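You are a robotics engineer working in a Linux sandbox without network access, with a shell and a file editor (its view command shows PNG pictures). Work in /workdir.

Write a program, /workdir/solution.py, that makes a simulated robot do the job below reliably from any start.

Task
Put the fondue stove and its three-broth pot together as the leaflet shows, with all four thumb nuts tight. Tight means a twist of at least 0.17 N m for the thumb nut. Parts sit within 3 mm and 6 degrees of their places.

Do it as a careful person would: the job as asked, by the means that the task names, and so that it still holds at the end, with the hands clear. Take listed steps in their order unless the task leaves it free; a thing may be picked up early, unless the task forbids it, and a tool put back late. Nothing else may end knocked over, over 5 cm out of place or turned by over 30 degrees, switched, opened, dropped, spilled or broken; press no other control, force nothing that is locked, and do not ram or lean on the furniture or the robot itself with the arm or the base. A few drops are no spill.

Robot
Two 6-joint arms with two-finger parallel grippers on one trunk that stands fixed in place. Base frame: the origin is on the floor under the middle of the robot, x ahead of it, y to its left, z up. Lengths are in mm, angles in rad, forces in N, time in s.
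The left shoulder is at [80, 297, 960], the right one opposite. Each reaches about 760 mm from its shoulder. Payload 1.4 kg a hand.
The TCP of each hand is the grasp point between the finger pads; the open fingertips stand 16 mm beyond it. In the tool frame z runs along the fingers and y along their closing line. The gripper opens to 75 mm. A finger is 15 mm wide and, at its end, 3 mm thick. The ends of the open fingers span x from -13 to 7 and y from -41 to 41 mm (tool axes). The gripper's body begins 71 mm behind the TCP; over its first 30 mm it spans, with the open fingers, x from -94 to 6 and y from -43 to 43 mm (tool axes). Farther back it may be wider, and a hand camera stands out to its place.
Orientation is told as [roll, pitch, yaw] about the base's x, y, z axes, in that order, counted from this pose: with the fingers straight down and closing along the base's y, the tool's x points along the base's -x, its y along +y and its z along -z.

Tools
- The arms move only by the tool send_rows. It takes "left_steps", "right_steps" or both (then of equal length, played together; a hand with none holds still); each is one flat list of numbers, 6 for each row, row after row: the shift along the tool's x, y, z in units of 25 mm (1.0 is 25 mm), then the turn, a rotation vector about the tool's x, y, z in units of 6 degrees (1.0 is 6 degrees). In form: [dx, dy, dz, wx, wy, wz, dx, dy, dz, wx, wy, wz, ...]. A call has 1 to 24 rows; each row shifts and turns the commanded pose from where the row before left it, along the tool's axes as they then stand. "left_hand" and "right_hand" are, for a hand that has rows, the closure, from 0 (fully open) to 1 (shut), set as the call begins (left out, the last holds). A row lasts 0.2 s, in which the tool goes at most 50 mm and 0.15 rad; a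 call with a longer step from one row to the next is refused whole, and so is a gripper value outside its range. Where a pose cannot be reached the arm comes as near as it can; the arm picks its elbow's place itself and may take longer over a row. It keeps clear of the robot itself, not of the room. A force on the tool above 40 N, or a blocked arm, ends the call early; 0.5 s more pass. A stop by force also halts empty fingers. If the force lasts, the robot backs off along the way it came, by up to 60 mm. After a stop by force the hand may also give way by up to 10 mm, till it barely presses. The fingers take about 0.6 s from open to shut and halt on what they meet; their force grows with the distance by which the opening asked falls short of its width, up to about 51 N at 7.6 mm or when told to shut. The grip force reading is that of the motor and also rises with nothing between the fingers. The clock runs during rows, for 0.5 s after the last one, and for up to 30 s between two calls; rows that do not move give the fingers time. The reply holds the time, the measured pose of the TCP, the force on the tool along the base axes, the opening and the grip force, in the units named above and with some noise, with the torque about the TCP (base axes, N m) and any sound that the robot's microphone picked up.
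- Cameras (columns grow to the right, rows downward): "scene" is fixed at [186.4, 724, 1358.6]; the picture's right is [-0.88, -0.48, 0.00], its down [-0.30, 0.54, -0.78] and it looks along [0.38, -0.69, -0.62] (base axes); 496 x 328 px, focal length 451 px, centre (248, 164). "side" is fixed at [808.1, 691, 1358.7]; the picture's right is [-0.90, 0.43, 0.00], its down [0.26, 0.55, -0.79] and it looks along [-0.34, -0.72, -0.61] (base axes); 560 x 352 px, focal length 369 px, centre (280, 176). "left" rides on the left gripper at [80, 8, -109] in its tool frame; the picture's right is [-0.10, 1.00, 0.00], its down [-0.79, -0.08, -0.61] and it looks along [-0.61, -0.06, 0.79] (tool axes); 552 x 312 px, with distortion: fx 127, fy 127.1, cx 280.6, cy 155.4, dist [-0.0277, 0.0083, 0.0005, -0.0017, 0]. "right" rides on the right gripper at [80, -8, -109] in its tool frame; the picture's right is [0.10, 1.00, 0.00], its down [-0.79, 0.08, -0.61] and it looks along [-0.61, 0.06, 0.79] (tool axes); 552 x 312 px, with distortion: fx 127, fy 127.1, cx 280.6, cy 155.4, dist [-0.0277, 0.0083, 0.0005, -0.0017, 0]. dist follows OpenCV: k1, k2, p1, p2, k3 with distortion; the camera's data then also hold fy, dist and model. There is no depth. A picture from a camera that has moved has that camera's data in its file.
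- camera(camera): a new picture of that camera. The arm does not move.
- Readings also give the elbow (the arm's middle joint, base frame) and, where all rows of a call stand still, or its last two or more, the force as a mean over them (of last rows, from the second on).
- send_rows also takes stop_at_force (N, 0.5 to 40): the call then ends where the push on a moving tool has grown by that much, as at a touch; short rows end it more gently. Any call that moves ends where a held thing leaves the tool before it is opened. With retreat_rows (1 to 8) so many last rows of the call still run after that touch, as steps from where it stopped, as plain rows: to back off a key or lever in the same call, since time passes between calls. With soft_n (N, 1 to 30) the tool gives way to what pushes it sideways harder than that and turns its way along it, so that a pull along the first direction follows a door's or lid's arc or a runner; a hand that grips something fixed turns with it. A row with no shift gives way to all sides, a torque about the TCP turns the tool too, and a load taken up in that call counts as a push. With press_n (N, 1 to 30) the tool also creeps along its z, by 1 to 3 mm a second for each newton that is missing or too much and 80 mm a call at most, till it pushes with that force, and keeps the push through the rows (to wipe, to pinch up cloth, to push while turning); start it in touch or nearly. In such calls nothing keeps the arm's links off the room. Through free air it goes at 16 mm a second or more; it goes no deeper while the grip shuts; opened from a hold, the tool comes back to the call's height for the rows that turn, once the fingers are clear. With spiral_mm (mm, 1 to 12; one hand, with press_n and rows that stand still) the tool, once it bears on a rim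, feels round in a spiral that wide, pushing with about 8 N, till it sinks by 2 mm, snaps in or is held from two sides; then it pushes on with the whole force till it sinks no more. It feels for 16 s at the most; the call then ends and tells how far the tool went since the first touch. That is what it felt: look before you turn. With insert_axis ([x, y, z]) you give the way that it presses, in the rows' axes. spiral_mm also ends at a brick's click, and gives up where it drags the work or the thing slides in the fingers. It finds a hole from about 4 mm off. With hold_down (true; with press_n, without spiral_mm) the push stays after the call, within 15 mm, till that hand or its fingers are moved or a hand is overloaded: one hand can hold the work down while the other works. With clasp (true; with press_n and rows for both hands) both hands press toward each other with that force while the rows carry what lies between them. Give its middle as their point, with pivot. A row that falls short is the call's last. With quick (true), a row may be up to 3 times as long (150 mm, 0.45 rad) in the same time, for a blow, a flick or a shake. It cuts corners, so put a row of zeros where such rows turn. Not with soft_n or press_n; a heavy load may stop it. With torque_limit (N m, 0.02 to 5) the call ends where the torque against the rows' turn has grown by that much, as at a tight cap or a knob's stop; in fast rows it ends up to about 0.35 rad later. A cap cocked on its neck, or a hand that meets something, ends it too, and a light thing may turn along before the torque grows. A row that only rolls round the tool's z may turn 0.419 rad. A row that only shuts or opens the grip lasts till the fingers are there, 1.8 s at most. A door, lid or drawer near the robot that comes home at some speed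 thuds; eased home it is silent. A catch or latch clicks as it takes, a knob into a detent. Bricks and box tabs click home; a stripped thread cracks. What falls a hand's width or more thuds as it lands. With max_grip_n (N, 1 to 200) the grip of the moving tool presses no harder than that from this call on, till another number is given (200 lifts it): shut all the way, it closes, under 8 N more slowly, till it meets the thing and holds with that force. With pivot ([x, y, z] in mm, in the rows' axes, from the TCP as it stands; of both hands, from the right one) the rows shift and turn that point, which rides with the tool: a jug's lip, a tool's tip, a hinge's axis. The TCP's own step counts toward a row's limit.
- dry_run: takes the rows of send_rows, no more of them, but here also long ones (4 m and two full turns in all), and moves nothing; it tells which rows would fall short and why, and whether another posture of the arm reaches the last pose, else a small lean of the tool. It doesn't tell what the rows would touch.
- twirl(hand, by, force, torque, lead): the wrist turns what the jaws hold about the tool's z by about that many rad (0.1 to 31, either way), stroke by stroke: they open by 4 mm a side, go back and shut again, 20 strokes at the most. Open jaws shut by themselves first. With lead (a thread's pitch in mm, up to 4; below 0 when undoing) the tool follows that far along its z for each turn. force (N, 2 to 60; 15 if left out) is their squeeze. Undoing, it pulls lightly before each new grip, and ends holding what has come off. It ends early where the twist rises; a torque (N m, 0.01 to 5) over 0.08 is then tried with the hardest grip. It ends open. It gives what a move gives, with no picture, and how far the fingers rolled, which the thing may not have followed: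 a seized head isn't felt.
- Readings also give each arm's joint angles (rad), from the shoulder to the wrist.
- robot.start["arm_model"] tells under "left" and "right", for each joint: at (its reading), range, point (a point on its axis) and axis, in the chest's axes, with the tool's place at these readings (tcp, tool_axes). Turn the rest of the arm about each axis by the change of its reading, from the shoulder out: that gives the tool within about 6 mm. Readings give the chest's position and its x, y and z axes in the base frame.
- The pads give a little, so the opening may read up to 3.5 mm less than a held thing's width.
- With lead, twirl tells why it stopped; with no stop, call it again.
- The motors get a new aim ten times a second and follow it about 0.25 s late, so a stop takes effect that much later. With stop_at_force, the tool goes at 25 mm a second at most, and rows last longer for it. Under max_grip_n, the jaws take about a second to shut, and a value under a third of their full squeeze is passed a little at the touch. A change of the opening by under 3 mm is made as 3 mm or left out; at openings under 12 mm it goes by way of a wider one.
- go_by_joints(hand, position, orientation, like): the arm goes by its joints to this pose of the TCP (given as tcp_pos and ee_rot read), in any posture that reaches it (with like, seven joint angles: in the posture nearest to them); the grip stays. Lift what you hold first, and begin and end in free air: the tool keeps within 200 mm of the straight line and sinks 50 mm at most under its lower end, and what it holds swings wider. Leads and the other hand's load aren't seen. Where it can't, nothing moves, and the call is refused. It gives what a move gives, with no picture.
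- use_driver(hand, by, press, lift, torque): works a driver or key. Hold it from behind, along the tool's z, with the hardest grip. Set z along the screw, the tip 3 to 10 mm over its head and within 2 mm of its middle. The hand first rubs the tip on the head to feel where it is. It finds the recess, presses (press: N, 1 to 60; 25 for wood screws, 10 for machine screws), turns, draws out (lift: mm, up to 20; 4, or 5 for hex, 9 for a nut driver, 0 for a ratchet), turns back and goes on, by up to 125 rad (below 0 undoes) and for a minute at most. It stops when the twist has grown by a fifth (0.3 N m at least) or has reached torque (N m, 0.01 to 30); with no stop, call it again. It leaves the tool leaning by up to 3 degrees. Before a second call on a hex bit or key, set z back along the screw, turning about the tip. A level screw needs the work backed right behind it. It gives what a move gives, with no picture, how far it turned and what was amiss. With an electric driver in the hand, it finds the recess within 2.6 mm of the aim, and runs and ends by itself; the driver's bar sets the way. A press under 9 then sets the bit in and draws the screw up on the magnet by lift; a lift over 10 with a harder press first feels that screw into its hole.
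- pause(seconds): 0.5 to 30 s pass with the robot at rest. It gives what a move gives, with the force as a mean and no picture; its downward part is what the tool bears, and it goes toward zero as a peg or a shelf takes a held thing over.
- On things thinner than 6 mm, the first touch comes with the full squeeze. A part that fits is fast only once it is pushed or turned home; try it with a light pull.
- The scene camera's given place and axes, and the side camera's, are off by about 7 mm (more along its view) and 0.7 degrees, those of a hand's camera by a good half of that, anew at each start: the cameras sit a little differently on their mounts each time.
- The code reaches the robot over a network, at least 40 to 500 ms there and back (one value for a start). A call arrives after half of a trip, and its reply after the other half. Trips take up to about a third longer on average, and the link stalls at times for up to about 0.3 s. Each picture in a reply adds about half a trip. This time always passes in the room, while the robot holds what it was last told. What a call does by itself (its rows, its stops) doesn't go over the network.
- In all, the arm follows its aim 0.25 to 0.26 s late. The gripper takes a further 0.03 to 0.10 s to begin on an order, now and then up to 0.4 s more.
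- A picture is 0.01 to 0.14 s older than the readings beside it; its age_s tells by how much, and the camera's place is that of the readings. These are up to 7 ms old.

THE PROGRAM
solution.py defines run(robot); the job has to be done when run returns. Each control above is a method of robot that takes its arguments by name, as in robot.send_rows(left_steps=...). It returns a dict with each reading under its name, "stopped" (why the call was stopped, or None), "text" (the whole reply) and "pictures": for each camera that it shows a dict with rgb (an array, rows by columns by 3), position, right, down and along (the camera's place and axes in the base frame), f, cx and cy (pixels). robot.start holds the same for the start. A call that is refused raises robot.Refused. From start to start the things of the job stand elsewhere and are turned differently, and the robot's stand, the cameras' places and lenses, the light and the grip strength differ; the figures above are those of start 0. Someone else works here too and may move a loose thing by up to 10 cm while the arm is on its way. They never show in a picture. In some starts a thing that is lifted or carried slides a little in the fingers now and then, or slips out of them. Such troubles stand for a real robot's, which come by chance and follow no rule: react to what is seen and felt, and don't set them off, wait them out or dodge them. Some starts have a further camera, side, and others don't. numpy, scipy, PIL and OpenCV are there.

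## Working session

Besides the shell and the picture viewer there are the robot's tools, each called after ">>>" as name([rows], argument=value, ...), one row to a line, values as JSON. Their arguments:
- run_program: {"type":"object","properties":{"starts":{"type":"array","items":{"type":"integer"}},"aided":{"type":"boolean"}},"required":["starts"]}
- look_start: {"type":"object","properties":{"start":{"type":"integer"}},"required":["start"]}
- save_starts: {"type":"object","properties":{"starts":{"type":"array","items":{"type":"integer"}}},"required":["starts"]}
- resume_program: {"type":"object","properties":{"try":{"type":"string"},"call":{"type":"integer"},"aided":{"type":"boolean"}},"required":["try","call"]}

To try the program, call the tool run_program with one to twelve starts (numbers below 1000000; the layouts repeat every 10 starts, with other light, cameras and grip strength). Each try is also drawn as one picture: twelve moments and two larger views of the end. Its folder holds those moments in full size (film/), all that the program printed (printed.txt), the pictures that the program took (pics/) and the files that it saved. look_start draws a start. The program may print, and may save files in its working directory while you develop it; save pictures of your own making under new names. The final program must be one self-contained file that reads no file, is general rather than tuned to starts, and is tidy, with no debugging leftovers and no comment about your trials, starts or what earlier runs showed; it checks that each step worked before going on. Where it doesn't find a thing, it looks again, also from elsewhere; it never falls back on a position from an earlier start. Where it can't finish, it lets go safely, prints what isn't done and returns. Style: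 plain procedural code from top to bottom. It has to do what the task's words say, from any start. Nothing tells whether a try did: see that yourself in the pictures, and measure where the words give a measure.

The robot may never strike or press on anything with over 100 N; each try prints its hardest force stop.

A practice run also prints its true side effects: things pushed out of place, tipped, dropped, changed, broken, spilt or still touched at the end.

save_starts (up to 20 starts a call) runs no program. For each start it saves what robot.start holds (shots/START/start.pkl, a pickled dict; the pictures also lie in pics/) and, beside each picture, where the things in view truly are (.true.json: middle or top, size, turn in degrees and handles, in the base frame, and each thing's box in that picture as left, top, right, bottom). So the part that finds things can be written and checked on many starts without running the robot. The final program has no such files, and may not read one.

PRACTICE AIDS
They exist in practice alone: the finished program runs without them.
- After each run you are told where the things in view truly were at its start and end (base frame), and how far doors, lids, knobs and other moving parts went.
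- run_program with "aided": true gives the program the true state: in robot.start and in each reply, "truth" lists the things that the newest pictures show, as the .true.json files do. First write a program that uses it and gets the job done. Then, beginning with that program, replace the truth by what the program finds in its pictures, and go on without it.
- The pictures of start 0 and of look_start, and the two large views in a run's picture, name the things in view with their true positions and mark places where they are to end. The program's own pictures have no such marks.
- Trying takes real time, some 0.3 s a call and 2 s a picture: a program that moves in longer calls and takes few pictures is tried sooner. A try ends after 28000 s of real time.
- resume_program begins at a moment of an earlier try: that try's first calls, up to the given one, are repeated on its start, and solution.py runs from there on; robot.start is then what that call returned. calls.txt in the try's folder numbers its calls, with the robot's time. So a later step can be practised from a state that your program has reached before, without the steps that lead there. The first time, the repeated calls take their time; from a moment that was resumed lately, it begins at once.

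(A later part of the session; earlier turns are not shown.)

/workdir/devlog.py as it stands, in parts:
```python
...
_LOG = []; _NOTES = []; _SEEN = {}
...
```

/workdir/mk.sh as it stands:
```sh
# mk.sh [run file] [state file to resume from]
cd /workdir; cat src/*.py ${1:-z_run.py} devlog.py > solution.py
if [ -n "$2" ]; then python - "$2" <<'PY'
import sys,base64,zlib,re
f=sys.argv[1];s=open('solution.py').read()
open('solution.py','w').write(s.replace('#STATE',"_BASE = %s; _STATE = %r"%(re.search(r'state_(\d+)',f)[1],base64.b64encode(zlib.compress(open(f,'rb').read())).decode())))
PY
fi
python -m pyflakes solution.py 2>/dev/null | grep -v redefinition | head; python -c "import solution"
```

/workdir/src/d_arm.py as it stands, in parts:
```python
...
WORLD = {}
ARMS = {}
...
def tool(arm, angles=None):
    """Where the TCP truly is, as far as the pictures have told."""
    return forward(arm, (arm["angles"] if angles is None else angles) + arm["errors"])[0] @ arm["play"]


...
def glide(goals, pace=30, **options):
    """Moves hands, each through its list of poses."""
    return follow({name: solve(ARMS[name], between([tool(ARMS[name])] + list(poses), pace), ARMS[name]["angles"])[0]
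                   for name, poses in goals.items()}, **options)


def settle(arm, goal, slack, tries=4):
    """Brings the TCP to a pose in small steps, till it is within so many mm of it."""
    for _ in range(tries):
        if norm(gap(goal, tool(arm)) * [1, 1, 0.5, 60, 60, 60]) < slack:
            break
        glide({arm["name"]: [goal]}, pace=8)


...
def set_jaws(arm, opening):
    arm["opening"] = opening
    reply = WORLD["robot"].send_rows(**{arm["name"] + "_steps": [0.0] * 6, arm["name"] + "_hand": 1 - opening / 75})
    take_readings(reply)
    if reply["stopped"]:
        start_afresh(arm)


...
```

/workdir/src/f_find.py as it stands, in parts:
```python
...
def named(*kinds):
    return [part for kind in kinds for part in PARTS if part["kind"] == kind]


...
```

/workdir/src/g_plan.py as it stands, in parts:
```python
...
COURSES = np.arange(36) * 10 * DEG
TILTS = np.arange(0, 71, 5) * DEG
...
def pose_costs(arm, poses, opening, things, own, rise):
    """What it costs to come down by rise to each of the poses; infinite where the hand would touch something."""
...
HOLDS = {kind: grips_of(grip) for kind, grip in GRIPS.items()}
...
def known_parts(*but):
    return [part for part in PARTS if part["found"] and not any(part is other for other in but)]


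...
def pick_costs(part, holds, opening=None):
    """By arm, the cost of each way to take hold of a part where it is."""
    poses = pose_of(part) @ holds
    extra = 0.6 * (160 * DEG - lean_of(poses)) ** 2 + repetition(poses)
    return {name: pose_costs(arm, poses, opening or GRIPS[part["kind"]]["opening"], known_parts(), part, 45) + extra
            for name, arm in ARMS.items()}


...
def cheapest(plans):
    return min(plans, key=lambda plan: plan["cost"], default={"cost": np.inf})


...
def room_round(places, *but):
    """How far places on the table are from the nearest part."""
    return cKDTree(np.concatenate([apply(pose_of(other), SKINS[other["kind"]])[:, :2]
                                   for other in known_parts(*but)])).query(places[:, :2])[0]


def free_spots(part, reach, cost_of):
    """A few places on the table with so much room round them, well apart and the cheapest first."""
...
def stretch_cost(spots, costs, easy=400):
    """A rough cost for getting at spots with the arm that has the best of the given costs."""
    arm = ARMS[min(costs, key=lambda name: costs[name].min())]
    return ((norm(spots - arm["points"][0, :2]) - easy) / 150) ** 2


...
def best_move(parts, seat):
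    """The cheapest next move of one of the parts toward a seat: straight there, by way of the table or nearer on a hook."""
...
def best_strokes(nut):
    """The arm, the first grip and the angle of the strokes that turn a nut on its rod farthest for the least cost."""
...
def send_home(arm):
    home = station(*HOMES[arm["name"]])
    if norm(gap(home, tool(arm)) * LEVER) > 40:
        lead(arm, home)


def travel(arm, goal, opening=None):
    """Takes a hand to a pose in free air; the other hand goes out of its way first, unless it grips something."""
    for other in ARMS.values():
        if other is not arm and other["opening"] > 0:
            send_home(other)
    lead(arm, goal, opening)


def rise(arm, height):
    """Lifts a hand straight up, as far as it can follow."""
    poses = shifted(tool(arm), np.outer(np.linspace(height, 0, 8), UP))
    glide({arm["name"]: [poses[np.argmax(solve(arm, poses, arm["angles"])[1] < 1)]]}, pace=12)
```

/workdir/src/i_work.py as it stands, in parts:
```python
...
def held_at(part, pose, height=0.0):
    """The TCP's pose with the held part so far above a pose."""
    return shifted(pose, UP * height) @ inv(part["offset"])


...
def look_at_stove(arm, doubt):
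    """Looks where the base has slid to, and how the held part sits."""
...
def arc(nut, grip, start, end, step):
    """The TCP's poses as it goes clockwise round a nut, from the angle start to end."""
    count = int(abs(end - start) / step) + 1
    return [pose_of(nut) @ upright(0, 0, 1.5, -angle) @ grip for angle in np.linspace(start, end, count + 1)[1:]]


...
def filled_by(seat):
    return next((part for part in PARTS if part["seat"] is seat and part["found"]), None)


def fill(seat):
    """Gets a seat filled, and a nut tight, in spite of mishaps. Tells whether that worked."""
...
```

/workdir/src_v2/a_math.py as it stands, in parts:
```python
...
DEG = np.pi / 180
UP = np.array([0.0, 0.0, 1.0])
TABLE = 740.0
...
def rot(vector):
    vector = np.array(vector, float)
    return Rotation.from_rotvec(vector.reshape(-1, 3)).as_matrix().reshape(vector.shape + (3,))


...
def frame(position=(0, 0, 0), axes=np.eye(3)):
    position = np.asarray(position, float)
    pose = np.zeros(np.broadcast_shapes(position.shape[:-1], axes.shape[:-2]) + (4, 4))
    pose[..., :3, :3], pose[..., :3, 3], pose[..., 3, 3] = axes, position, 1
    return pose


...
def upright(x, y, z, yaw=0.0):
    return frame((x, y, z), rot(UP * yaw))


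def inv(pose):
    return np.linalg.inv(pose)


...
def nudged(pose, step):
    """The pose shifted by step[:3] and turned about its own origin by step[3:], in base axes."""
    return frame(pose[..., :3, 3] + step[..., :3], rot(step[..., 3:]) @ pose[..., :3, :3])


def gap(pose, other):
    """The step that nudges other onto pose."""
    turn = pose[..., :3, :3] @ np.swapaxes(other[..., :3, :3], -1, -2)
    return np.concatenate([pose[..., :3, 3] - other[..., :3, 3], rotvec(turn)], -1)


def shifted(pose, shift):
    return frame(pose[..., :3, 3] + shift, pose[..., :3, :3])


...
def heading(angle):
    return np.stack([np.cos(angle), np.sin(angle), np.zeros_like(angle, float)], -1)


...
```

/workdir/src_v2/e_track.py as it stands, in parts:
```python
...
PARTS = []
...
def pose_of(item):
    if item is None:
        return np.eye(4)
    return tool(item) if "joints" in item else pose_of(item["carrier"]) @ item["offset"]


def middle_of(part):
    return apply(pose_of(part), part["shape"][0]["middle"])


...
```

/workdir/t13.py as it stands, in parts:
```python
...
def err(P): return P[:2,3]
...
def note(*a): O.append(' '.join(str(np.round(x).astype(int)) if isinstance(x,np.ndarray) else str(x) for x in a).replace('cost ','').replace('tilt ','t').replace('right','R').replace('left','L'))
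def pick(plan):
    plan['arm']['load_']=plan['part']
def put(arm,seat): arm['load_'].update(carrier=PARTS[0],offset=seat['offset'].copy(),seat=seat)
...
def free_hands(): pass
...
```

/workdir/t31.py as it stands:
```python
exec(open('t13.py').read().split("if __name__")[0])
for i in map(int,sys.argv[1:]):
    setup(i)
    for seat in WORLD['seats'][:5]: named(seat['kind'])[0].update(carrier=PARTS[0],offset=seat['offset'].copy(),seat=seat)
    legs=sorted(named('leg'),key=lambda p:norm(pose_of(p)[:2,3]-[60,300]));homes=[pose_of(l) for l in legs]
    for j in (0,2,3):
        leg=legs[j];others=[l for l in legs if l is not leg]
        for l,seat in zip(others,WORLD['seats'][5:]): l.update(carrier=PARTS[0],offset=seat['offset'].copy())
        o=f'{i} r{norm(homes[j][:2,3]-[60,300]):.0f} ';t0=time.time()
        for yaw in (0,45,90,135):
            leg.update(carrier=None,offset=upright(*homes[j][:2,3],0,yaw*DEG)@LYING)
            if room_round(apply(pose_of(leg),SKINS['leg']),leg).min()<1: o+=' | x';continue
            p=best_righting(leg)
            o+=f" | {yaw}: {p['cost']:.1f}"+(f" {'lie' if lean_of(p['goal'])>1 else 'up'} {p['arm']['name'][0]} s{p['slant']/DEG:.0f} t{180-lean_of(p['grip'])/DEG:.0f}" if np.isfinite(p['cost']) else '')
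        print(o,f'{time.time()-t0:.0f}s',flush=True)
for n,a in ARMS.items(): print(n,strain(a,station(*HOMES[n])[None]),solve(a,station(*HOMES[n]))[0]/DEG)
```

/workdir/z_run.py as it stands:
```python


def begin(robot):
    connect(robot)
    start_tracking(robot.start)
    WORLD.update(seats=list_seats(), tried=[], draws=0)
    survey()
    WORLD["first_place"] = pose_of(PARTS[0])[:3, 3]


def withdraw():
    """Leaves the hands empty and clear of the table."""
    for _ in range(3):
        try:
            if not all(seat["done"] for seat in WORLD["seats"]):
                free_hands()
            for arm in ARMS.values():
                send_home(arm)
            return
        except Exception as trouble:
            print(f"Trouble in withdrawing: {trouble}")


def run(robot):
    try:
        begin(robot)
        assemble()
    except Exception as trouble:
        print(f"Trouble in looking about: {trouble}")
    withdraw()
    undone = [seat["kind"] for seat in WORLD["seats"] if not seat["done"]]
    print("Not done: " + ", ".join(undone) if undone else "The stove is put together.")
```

```bash
cd /workdir; cat > x2.py <<'E'
def truth_of(word):
    T = next((r["truth"] for n, k, r in _LOG[::-1] if r.get("truth")), [])
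    return [(np.round(t["centre"]).tolist(), round(t.get("tilt", 0))) for t in T if word in t["name"]]

def curve(nut):
    for rep in range(4):
        WORLD["tried"].clear(); plan = best_strokes(nut); arm, grip, name = plan["arm"], plan["grip"], plan["arm"]["name"]
        travel(arm, shifted(pose_of(nut) @ grip, UP * 30), 38)
        look_at_stove(arm, 2)
        glide({name: [pose_of(nut) @ upright(0, 0, 1.5) @ grip]}, pace=10); settle(arm, pose_of(nut) @ upright(0, 0, 1.5) @ grip, 1.5, 2)
        set_jaws(arm, 0); before = tool(arm); poses = arc(nut, grip, 0, plan["span"], 12 * DEG); out = [f"0:{WORLD['reply'][name + '_moment'][2]:.2f}"]
        for pose in poses:
            glide({name: [pose]}, pace=12, free=False)
            r = WORLD["robot"].pause(seconds=0.5)
            out.append(f"{-gap(tool(arm), before)[5] / DEG:.0f}:{r[name + '_moment'][2]:.2f}" + ("!" + (r["text"] + WORLD["reply"]["text"]).split("crack")[0][-20:] if "crack" in r["text"] + WORLD["reply"]["text"] else ""))
        set_jaws(arm, 38); r = WORLD["robot"].pause(seconds=0.5)
        note("CURVE", " ".join(out), "open", r[name + "_moment"][2])
        rise(arm, 30); look_at_stove(arm, 6)
        note(" after", err(pose_of(PARTS[0]))[[0, 1, 5]], err(nut["offset"])[:3])

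def flip(nut):
    holds = HOLDS["nut"]; picks = pick_costs(nut, holds); plans = []
    for spot in free_spots(nut, 25, lambda s: stretch_cost(s, picks, 450))[:4]:
        for lean in (125, 135, 145):
          for k, t in enumerate(TILTS):
            if t < 44 * DEG: continue
            rel = frame((0, 0, TABLE + 19), rot((0, lean * DEG, 0))) @ frame((0, 0, -6.5))
            goals = np.array([upright(*spot, c) @ rel for c in COURSES])
            for name, arm in ARMS.items():
                cost = pose_costs(arm, goals @ holds[0, k, 0], 42, known_parts(nut), nut, 45); c = picks[name][:, k, 0].argmin()
                plans.append(dict(cost=cost.min() + picks[name][c, k, 0] - lean / 10, part=nut, arm=arm, grip=holds[c, k, 0], goal=goals[cost.argmin()] @ upright(0, 0, 0, -COURSES[c]), lean=lean))
    plan = cheapest(plans); arm = plan["arm"]; note("flip", plan["cost"], plan["lean"])
    pick(plan); travel(arm, held_at(nut, plan["goal"], 30)); glide({arm["name"]: [held_at(nut, plan["goal"], 2)]}, pace=10)
    set_jaws(arm, 42); free_hands(); note("TRUTH", truth_of("nut"))

def only(part, seat):
    others = [p for p in named(part["kind"]) if p is not part and not p["seat"]]
    for p in others: p["seat"] = {"x": 1}
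    done = fill(seat)
    for p in others: p["seat"] = None
    return done

def run(robot):
    begin(robot)
    seats = WORLD["seats"]; x, y = pose_of(PARTS[0])[:2, 3]; dish = pose_of(named("dish")[0])[:2, 3]
    nuts = [s for s in seats if s["kind"] == "nut"]; legs = [s for s in seats if s["kind"] == "leg"]
    if x < 525 and y > -78:
        fill(nuts[3]); curve(filled_by(nuts[3]))
        nut = max((n for n in named("nut") if not n["seat"]), key=lambda n: room_round(middle_of(n)[None], n)[0])
        flip(nut)
        plan = best_move([nut], nuts[2]); nuts[2]["offset"] = inv(pose_of(PARTS[0])) @ plan["goal"]; pick(plan)
        try: put(plan["arm"], nuts[2])
        finally: note("TRUTH", truth_of("nut"))
    elif x < 525:
        for k, (leg, seat) in enumerate(zip(named("leg"), legs)):
            try:
                plan = best_move([leg], seat); arm = plan["arm"]; pick(plan)
                if k: glide({arm["name"]: [nudged(tool(arm), np.r_[0, 0, 0, 0.2 * heading(k * 2.0)])]})
                set_jaws(arm, 50); free_hands(); note("TRUTH", truth_of("leg"))
            except RuntimeError as e: note("TROUBLE", e); free_hands()
            only(leg, seat)
    elif x > 625 or dish[0] > 765:
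        fill(seats[0]); fill(seats[1])
    elif y < -75:
        globals()["tighten"] = lambda nut: None
        for seat in nuts: fill(seat)
    else:
        for seat in seats[:6]: fill(seat)
    for arm in ARMS.values(): send_home(arm)
E
cat z_run.py x2.py > v/x.py; bash mk.sh v/x.py
```

```text
(no output)
```

>>> run_program(starts=[26,29,23,28,24,21], aided=true)

```text
start 26: the program ran to its end; ended at 526 s after 290 calls; force stops 1, the hardest at 54 N; side effects: st nut is still touched; picture: runs/014_start26/film.png
truly, at the start (base frame, mm): steel drip dish middle [577.0, 315.0, 750.0], turned 117.0 degrees; black burner cup middle [347.0, -124.0, 754.0], turned -80.0 degrees; blue fuel tin middle [325.0, -11.0, 759.0], turned -124.0 degrees; brass flame cover middle [423.0, 300.0, 749.0], turned 11.0 degrees; snuffer lid middle [309.0, 161.0, 751.0], turned -79.0 degrees; wooden leg middle [372.0, 201.0, 780.0], turned 23.0 degrees; wooden leg middle [429.0, 228.0, 780.0], turned -112.0 degrees; wooden leg middle [376.0, 83.0, 780.0], turned 104.0 degrees; wooden leg middle [373.0, 147.0, 780.0], turned 142.0 degrees; black support ring middle [598.0, 145.0, 745.0], turned -88.0 degrees; red enamel pot middle [583.0, -242.0, 785.0], turned -3.0 degrees; three-way divider middle [305.0, -435.0, 788.0], turned 104.0 degrees; splash guard middle [362.0, -246.0, 751.0], turned -90.0 degrees; thumb nut middle [303.0, 356.0, 746.0], turned -45.0 degrees; thumb nut middle [388.0, 367.0, 746.0], turned 45.0 degrees; thumb nut middle [455.0, 178.0, 746.0], turned 86.0 degrees
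truly, at the end (base frame, mm): steel drip dish middle [577.0, 315.0, 750.0], turned 117.0 degrees; black burner cup middle [347.0, -124.0, 754.0], turned -80.0 degrees; blue fuel tin middle [325.0, -11.0, 759.0], turned -124.0 degrees; brass flame cover middle [423.0, 300.0, 749.0], turned 11.0 degrees; snuffer lid middle [309.0, 161.0, 751.0], turned -79.0 degrees; wooden leg middle [372.0, 201.0, 780.0], turned 23.0 degrees; wooden leg middle [429.0, 228.0, 780.0], turned -112.0 degrees; wooden leg middle [376.0, 83.0, 780.0], turned 104.0 degrees; wooden leg middle [373.0, 147.0, 780.0], turned 142.0 degrees; black support ring middle [598.0, 145.0, 745.0], turned -88.0 degrees; red enamel pot middle [583.0, -242.0, 785.0], turned -3.0 degrees; three-way divider middle [305.0, -435.0, 788.0], turned 104.0 degrees; splash guard middle [362.0, -246.0, 751.0], turned -90.0 degrees; thumb nut middle [495.0, 115.0, 754.0], turned -117.0 degrees; thumb nut middle [388.0, 367.0, 746.0], turned 45.0 degrees; thumb nut middle [455.0, 178.0, 746.0], turned 86.0 degrees
d_at(nut, plan["goal"], 30)); glide({arm["name"]: [held_at(nut, plan["goal"], 2)]}, pace=10)
                ~~~~~~^^^^^^^^^^^^^^^^^^^^^^^^^^^^^^^^^^^^^
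  File "solution.py", line 1388, in travel
    lead(arm, goal, opening)
    ~~~~^^^^^^^^^^^^^^^^^^^^
  File "solution.py", line 1371, in lead
    follow({arm["name"]: route(arm, goal)}, opening=opening)
    ~~~~~~^^^^^^^^^^^^^^^^^^^^^^^^^^^^^^^^^^^^^^^^^^^^^^^^^^
  File "solution.py", line 610, in follow
    stopped = play(tracks, **options)
  File "solution.py", line 590, in play
    check("torque" in reply["stopped"], reply["stopped"])
    ~~~~~^^^^^^^^^^^^^^^^^^^^^^^^^^^^^^^^^^^^^^^^^^^^^^^^
  File "solution.py", line 17, in check
    raise RuntimeError(trouble)
RuntimeError: stopped in row 24 (left hand): the force on the tool passed its limit at 54 N (the readings are from after the stop); the commanded pose is now the measured one

DEV calls 291 pics 52 real 748 cpu 103

start 29: the program ran to its end; ended at 491 s after 280 calls; force stops 0; side effects: none; picture: runs/014_start29/film.png
truly, at the start (base frame, mm): steel drip dish middle [515.0, 261.0, 750.0], turned -164.0 degrees; black burner cup middle [307.0, -159.0, 754.0], turned -10.0 degrees; blue fuel tin middle [342.0, -75.0, 759.0], turned -82.0 degrees; brass flame cover middle [293.0, 15.0, 749.0], turned 154.0 degrees; snuffer lid middle [338.0, 107.0, 751.0], turned -111.0 degrees; wooden leg middle [345.0, 232.0, 780.0], turned -97.0 degrees; wooden leg middle [656.0, 265.0, 780.0], turned -107.0 degrees; wooden leg middle [678.0, 219.0, 780.0], turned -113.0 degrees; wooden leg middle [280.0, 321.0, 780.0], turned 148.0 degrees; black support ring middle [536.0, 98.0, 745.0], turned -97.0 degrees; red enamel pot middle [612.0, -405.0, 785.0], turned -85.0 degrees; three-way divider middle [355.0, -451.0, 788.0], turned -107.0 degrees; splash guard middle [337.0, -289.0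, 751.0], turned -88.0 degrees; thumb nut middle [403.0, 133.0, 746.0], turned -153.0 degrees; thumb nut middle [338.0, 299.0, 746.0], turned 158.0 degrees; thumb nut middle [400.0, 41.0, 746.0], turned 27.0 degrees
truly, at the end (base frame, mm): steel drip dish middle [515.0, 261.0, 750.0], turned -164.0 degrees; black burner cup middle [307.0, -159.0, 754.0], turned -10.0 degrees; blue fuel tin middle [342.0, -75.0, 759.0], turned -82.0 degrees; brass flame cover middle [293.0, 15.0, 749.0], turned 154.0 degrees; snuffer lid middle [338.0, 107.0, 751.0], turned -111.0 degrees; wooden leg middle [569.0, -167.0, 798.0], turned -137.0 degrees; wooden leg middle [568.0, -33.0, 798.0], turned -105.0 degrees; wooden leg middle [435.0, -167.0, 798.0], turned -144.0 degrees; wooden leg middle [434.0, -33.0, 798.0], turned -84.0 degrees; black support ring middle [536.0, 98.0, 745.0], turned -97.0 degrees; red enamel pot middle [612.0, -405.0, 785.0], turned -85.0 degrees; three-way divider middle [355.0, -451.0, 788.0], turned -107.0 degrees; splash guard middle [337.0, -289.0, 751.0], turned -88.0 degrees; thumb nut middle [403.0, 133.0, 746.0], turned -153.0 degrees; thumb nut middle [338.0, 299.0, 746.0], turned 158.0 degrees; thumb nut middle [400.0, 41.0, 746.0], turned 27.0 degrees
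DEV calls 281 pics 90 real 744 cpu 139

start 23: the program ran to its end; ended at 231 s after 131 calls; force stops 0; side effects: none; picture: runs/014_start23/film.png
truly, at the start (base frame, mm): steel drip dish middle [734.0, 280.0, 750.0], turned 174.0 degrees; black burner cup middle [485.0, -135.0, 754.0], turned -72.0 degrees; blue fuel tin middle [479.0, -19.0, 759.0], turned 108.0 degrees; brass flame cover middle [474.0, 89.0, 749.0], turned 136.0 degrees; snuffer lid middle [426.0, 185.0, 751.0], turned -15.0 degrees; wooden leg middle [507.0, 279.0, 780.0], turned -25.0 degrees; wooden leg middle [556.0, 318.0, 780.0], turned 57.0 degrees; wooden leg middle [636.0, 224.0, 780.0], turned -152.0 degrees; wooden leg middle [547.0, 229.0, 780.0], turned 160.0 degrees; black support ring middle [685.0, 101.0, 745.0], turned -85.0 degrees; red enamel pot middle [714.0, -343.0, 785.0], turned -70.0 degrees; three-way divider middle [510.0, -443.0, 788.0], turned -1.0 degrees; splash guard middle [509.0, -286.0, 751.0], turned -86.0 degrees; thumb nut middle [463.0, 325.0, 746.0], turned 8.0 degrees; thumb nut middle [526.0, 165.0, 746.0], turned 173.0 degrees; thumb nut middle [555.0, 83.0, 746.0], turned -26.0 degrees
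truly, at the end (base frame, mm): steel drip dish middle [613.0, -110.0, 762.0], turned 138.0 degrees; black burner cup middle [613.0, -110.0, 770.0], turned -41.0 degrees; blue fuel tin middle [479.0, -19.0, 759.0], turned 108.0 degrees; brass flame cover middle [474.0, 89.0, 749.0], turned 136.0 degrees; snuffer lid middle [426.0, 185.0, 751.0], turned -15.0 degrees; wooden leg middle [507.0, 279.0, 780.0], turned -25.0 degrees; wooden leg middle [556.0, 318.0, 780.0], turned 57.0 degrees; wooden leg middle [636.0, 224.0, 780.0], turned -152.0 degrees; wooden leg middle [547.0, 229.0, 780.0], turned 160.0 degrees; black support ring middle [685.0, 101.0, 745.0], turned -85.0 degrees; red enamel pot middle [714.0, -343.0, 785.0], turned -70.0 degrees; three-way divider middle [510.0, -443.0, 788.0], turned -1.0 degrees; splash guard middle [509.0, -286.0, 751.0], turned -86.0 degrees; thumb nut middle [463.0, 325.0, 746.0], turned 8.0 degrees; thumb nut middle [526.0, 165.0, 746.0], turned 173.0 degrees; thumb nut middle [555.0, 83.0, 746.0], turned -26.0 degrees
Trouble with the dish: the fingers don't get round the dish
Trouble with the dish: the fingers don't get round the dish
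DEV calls 132 pics 37 real 471 cpu 107

start 28: the program ran to its end; ended at 1152 s after 480 calls; force stops 0; side effects: none; picture: runs/014_start28/film.png
truly, at the start (base frame, mm): steel drip dish middle [786.0, 295.0, 750.0], turned 12.0 degrees; black burner cup middle [428.0, -116.0, 754.0], turned 69.0 degrees; blue fuel tin middle [437.0, -22.0, 759.0], turned 110.0 degrees; brass flame cover middle [431.0, 62.0, 749.0], turned -90.0 degrees; snuffer lid middle [483.0, 282.0, 751.0], turned -47.0 degrees; wooden leg middle [555.0, 271.0, 780.0], turned -43.0 degrees; wooden leg middle [416.0, 304.0, 780.0], turned -163.0 degrees; wooden leg middle [664.0, 292.0, 780.0], turned -82.0 degrees; wooden leg middle [417.0, 190.0, 780.0], turned 123.0 degrees; black support ring middle [708.0, 137.0, 745.0], turned 178.0 degrees; red enamel pot middle [705.0, -261.0, 785.0], turned -89.0 degrees; three-way divider middle [500.0, -401.0, 788.0], turned -62.0 degrees; splash guard middle [471.0, -245.0, 751.0], turned -90.0 degrees; thumb nut middle [512.0, 109.0, 746.0], turned -42.0 degrees; thumb nut middle [606.0, 299.0, 746.0], turned 69.0 degrees; thumb nut middle [411.0, 123.0, 746.0], turned 95.0 degrees
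truly, at the end (base frame, mm): steel drip dish middle [786.0, 295.0, 750.0], turned 12.0 degrees; black burner cup middle [730.0, 202.0, 764.0], turned 45.0 degrees; blue fuel tin middle [437.0, -22.0, 759.0], turned 110.0 degrees; brass flame cover middle [431.0, 62.0, 749.0], turned -90.0 degrees; snuffer lid middle [483.0, 282.0, 751.0], turned -47.0 degrees; wooden leg middle [555.0, 271.0, 780.0], turned -43.0 degrees; wooden leg middle [416.0, 304.0, 780.0], turned -163.0 degrees; wooden leg middle [526.0, 182.0, 780.0], turned -39.0 degrees; wooden leg middle [417.0, 190.0, 780.0], turned 123.0 degrees; black support ring middle [708.0, 137.0, 745.0], turned 178.0 degrees; red enamel pot middle [705.0, -261.0, 785.0], turned -89.0 degrees; three-way divider middle [500.0, -401.0, 788.0], turned -62.0 degrees; splash guard middle [471.0, -245.0, 751.0], turned -90.0 degrees; thumb nut middle [512.0, 109.0, 746.0], turned -42.0 degrees; thumb nut middle [606.0, 299.0, 746.0], turned 69.0 degrees; thumb nut middle [411.0, 123.0, 746.0], turned 95.0 degrees
Trouble with the dish: no grip takes the dish to its place
Trouble with the dish: no grip takes the dish to its place
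Trouble with the dish: no grip takes the dish to its place
Trouble with the dish: no grip takes the dish to its place
Trouble with the dish: no grip takes the dish to its place
Trouble with the dish: no grip takes the dish to its place
Trouble with the dish: no grip takes the dish to its place
Trouble with the dish: no grip takes the dish to its place
Trouble with the dish: no grip takes the dish to its place
Trouble with the dish: no grip takes the dish to its place
Trouble with the dish: no grip takes the dish to its place
Trouble with the dish: no grip takes the dish to its place
Trouble with the dish: no grip takes the dish to its place
Trouble with the cup: the cup doesn't sit in its place
Trouble with the cup: the cup doesn't sit in its place
Trouble with the cup: the cup doesn't sit in its place
Trouble with the cup: the cup doesn't sit in its place
Trouble with the cup: the fingers don't get round the cup
Trouble with the cup: the cup doesn't sit in its place
Trouble with the cup: the cup doesn't sit in its place
Trouble with the cup: a part slipped out of the left hand
Trouble with the cup: no cup is to be seen
Trouble with the cup: no cup is to be seen
Trouble with the cup: no cup is to be seen
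Trouble with the cup: no cup is to be seen
Trouble with the cup: no cup is to be seen
Trouble with the cup: no cup is to be seen
DEV calls 481 pics 154 real 1338 cpu 384

start 24: the program ran to its end; ended at 349 s after 201 calls; force stops 0; side effects: none; picture: runs/014_start24/film.png
truly, at the start (base frame, mm): steel drip dish middle [709.0, 278.0, 750.0], turned -140.0 degrees; black burner cup middle [446.0, -154.0, 754.0], turned 151.0 degrees; blue fuel tin middle [418.0, -66.0, 759.0], turned -93.0 degrees; brass flame cover middle [417.0, 43.0, 749.0], turned 143.0 degrees; snuffer lid middle [507.0, 316.0, 751.0], turned -3.0 degrees; wooden leg middle [509.0, 64.0, 780.0], turned 66.0 degrees; wooden leg middle [518.0, 115.0, 780.0], turned -93.0 degrees; wooden leg middle [403.0, 246.0, 780.0], turned -168.0 degrees; wooden leg middle [447.0, 313.0, 780.0], turned -31.0 degrees; black support ring middle [678.0, 98.0, 745.0], turned -81.0 degrees; red enamel pot middle [666.0, -356.0, 785.0], turned 96.0 degrees; three-way divider middle [468.0, -453.0, 788.0], turned 88.0 degrees; splash guard middle [497.0, -296.0, 751.0], turned -89.0 degrees; thumb nut middle [400.0, 332.0, 746.0], turned 149.0 degrees; thumb nut middle [384.0, 149.0, 746.0], turned -81.0 degrees; thumb nut middle [531.0, 165.0, 746.0], turned -5.0 degrees
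truly, at the end (base frame, mm): steel drip dish middle [709.0, 278.0, 750.0], turned -140.0 degrees; black burner cup middle [446.0, -154.0, 754.0], turned 151.0 degrees; blue fuel tin middle [418.0, -66.0, 759.0], turned -93.0 degrees; brass flame cover middle [417.0, 43.0, 749.0], turned 143.0 degrees; snuffer lid middle [507.0, 316.0, 751.0], turned -3.0 degrees; wooden leg middle [509.0, 64.0, 780.0], turned 66.0 degrees; wooden leg middle [518.0, 115.0, 780.0], turned -93.0 degrees; wooden leg middle [403.0, 246.0, 780.0], turned -168.0 degrees; wooden leg middle [447.0, 313.0, 780.0], turned -31.0 degrees; black support ring middle [678.0, 98.0, 745.0], turned -81.0 degrees; red enamel pot middle [666.0, -356.0, 785.0], turned 96.0 degrees; three-way divider middle [468.0, -453.0, 788.0], turned 88.0 degrees; splash guard middle [497.0, -296.0, 751.0], turned -89.0 degrees; thumb nut middle [504.0, -188.0, 860.0], turned 101.0 degrees; thumb nut middle [639.0, -56.0, 860.0], turned -87.0 degrees; thumb nut middle [506.0, -54.0, 860.0], turned 36.0 degrees
DEV calls 202 pics 57 real 607 cpu 111

start 21: the program ran to its end; ended at 409 s after 214 calls; force stops 0; side effects: none; picture: runs/014_start21/film.png
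truly, at the start (base frame, mm): steel drip dish middle [706.0, 379.0, 750.0], turned -95.0 degrees; black burner cup middle [435.0, -58.0, 754.0], turned -85.0 degrees; blue fuel tin middle [414.0, 35.0, 759.0], turned -111.0 degrees; brass flame cover middle [425.0, 131.0, 749.0], turned -98.0 degrees; snuffer lid middle [535.0, 259.0, 751.0], turned 82.0 degrees; wooden leg middle [459.0, 360.0, 780.0], turned -118.0 degrees; wooden leg middle [506.0, 407.0, 780.0], turned 105.0 degrees; wooden leg middle [516.0, 141.0, 780.0], turned -1.0 degrees; wooden leg middle [475.0, 202.0, 780.0], turned -37.0 degrees; black support ring middle [686.0, 198.0, 745.0], turned -79.0 degrees; red enamel pot middle [641.0, -247.0, 785.0], turned -90.0 degrees; three-way divider middle [398.0, -353.0, 788.0], turned 18.0 degrees; splash guard middle [449.0, -195.0, 751.0], turned -94.0 degrees; thumb nut middle [390.0, 435.0, 746.0], turned -101.0 degrees; thumb nut middle [506.0, 353.0, 746.0], turned 13.0 degrees; thumb nut middle [577.0, 326.0, 746.0], turned 120.0 degrees
truly, at the end (base frame, mm): steel drip dish middle [565.0, -8.0, 762.0], turned -124.0 degrees; black burner cup middle [565.0, -8.0, 770.0], turned -73.0 degrees; blue fuel tin middle [566.0, -9.0, 779.0], turned -141.0 degrees; brass flame cover middle [567.0, -9.0, 793.0], turned -127.0 degrees; snuffer lid middle [568.0, -9.0, 810.0], turned 18.0 degrees; wooden leg middle [459.0, 360.0, 780.0], turned -118.0 degrees; wooden leg middle [506.0, 407.0, 780.0], turned 105.0 degrees; wooden leg middle [516.0, 141.0, 780.0], turned -1.0 degrees; wooden leg middle [633.0, 60.0, 798.0], turned -87.0 degrees; black support ring middle [686.0, 198.0, 745.0], turned -79.0 degrees; red enamel pot middle [641.0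, -247.0, 785.0], turned -90.0 degrees; three-way divider middle [398.0, -353.0, 788.0], turned 18.0 degrees; splash guard middle [449.0, -195.0, 751.0], turned -94.0 degrees; thumb nut middle [390.0, 435.0, 746.0], turned -101.0 degrees; thumb nut middle [506.0, 353.0, 746.0], turned 13.0 degrees; thumb nut middle [577.0, 326.0, 746.0], turned 120.0 degrees
DEV calls 215 pics 68 real 691 cpu 117
```

```bash
cd /workdir && wc -l src/*.py z_run.py devlog.py && cat mk.sh nt.sh
```

```text
  109 src/a_math.py
   45 src/b0_solids.py
   41 src/b1_shapes.py
   53 src/b2_kinds.py
  210 src/c_see.py
  205 src/d_arm.py
  203 src/e_track.py
  137 src/f_find.py
  391 src/g_plan.py
  127 src/h_survey.py
  417 src/i_work.py
   32 z_run.py
   45 devlog.py
 2015 total
# mk.sh [run file] [state file to resume from]
cd /workdir; cat src/*.py ${1:-z_run.py} devlog.py > solution.py
if [ -n "$2" ]; then python - "$2" <<'PY'
import sys,base64,zlib,re
f=sys.argv[1];s=open('solution.py').read()
open('solution.py','w').write(s.replace('#STATE',"_BASE = %s; _STATE = %r"%(re.search(r'state_(\d+)',f)[1],base64.b64encode(zlib.compress(open(f,'rb').read())).decode())))
PY
fi
python -m pyflakes solution.py 2>/dev/null | grep -v redefinition | head; python -c "import solution"
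# nt.sh run from to [extra grep -v pattern]: compact notes
grep -v "hover\| at \| width\| shut\|regain\|stroke\|  seen\|lifted\|over ${4:+\|$4}" runs/$1*/notes.txt | awk -v a=${2:-0} -v b=${3:-99999} '$1>=a && $1<=b' | sed 's/; the commanded pose is now the measured one//; s/stopped in row//; s/np.float64//g; s/\. / /g; s/\.\]/]/g' | awk '$2=="peck"{n++; next} $2=="down"{printf "[%d pecks] ", n; n=0; next} {print}' | cut -c1-125
```

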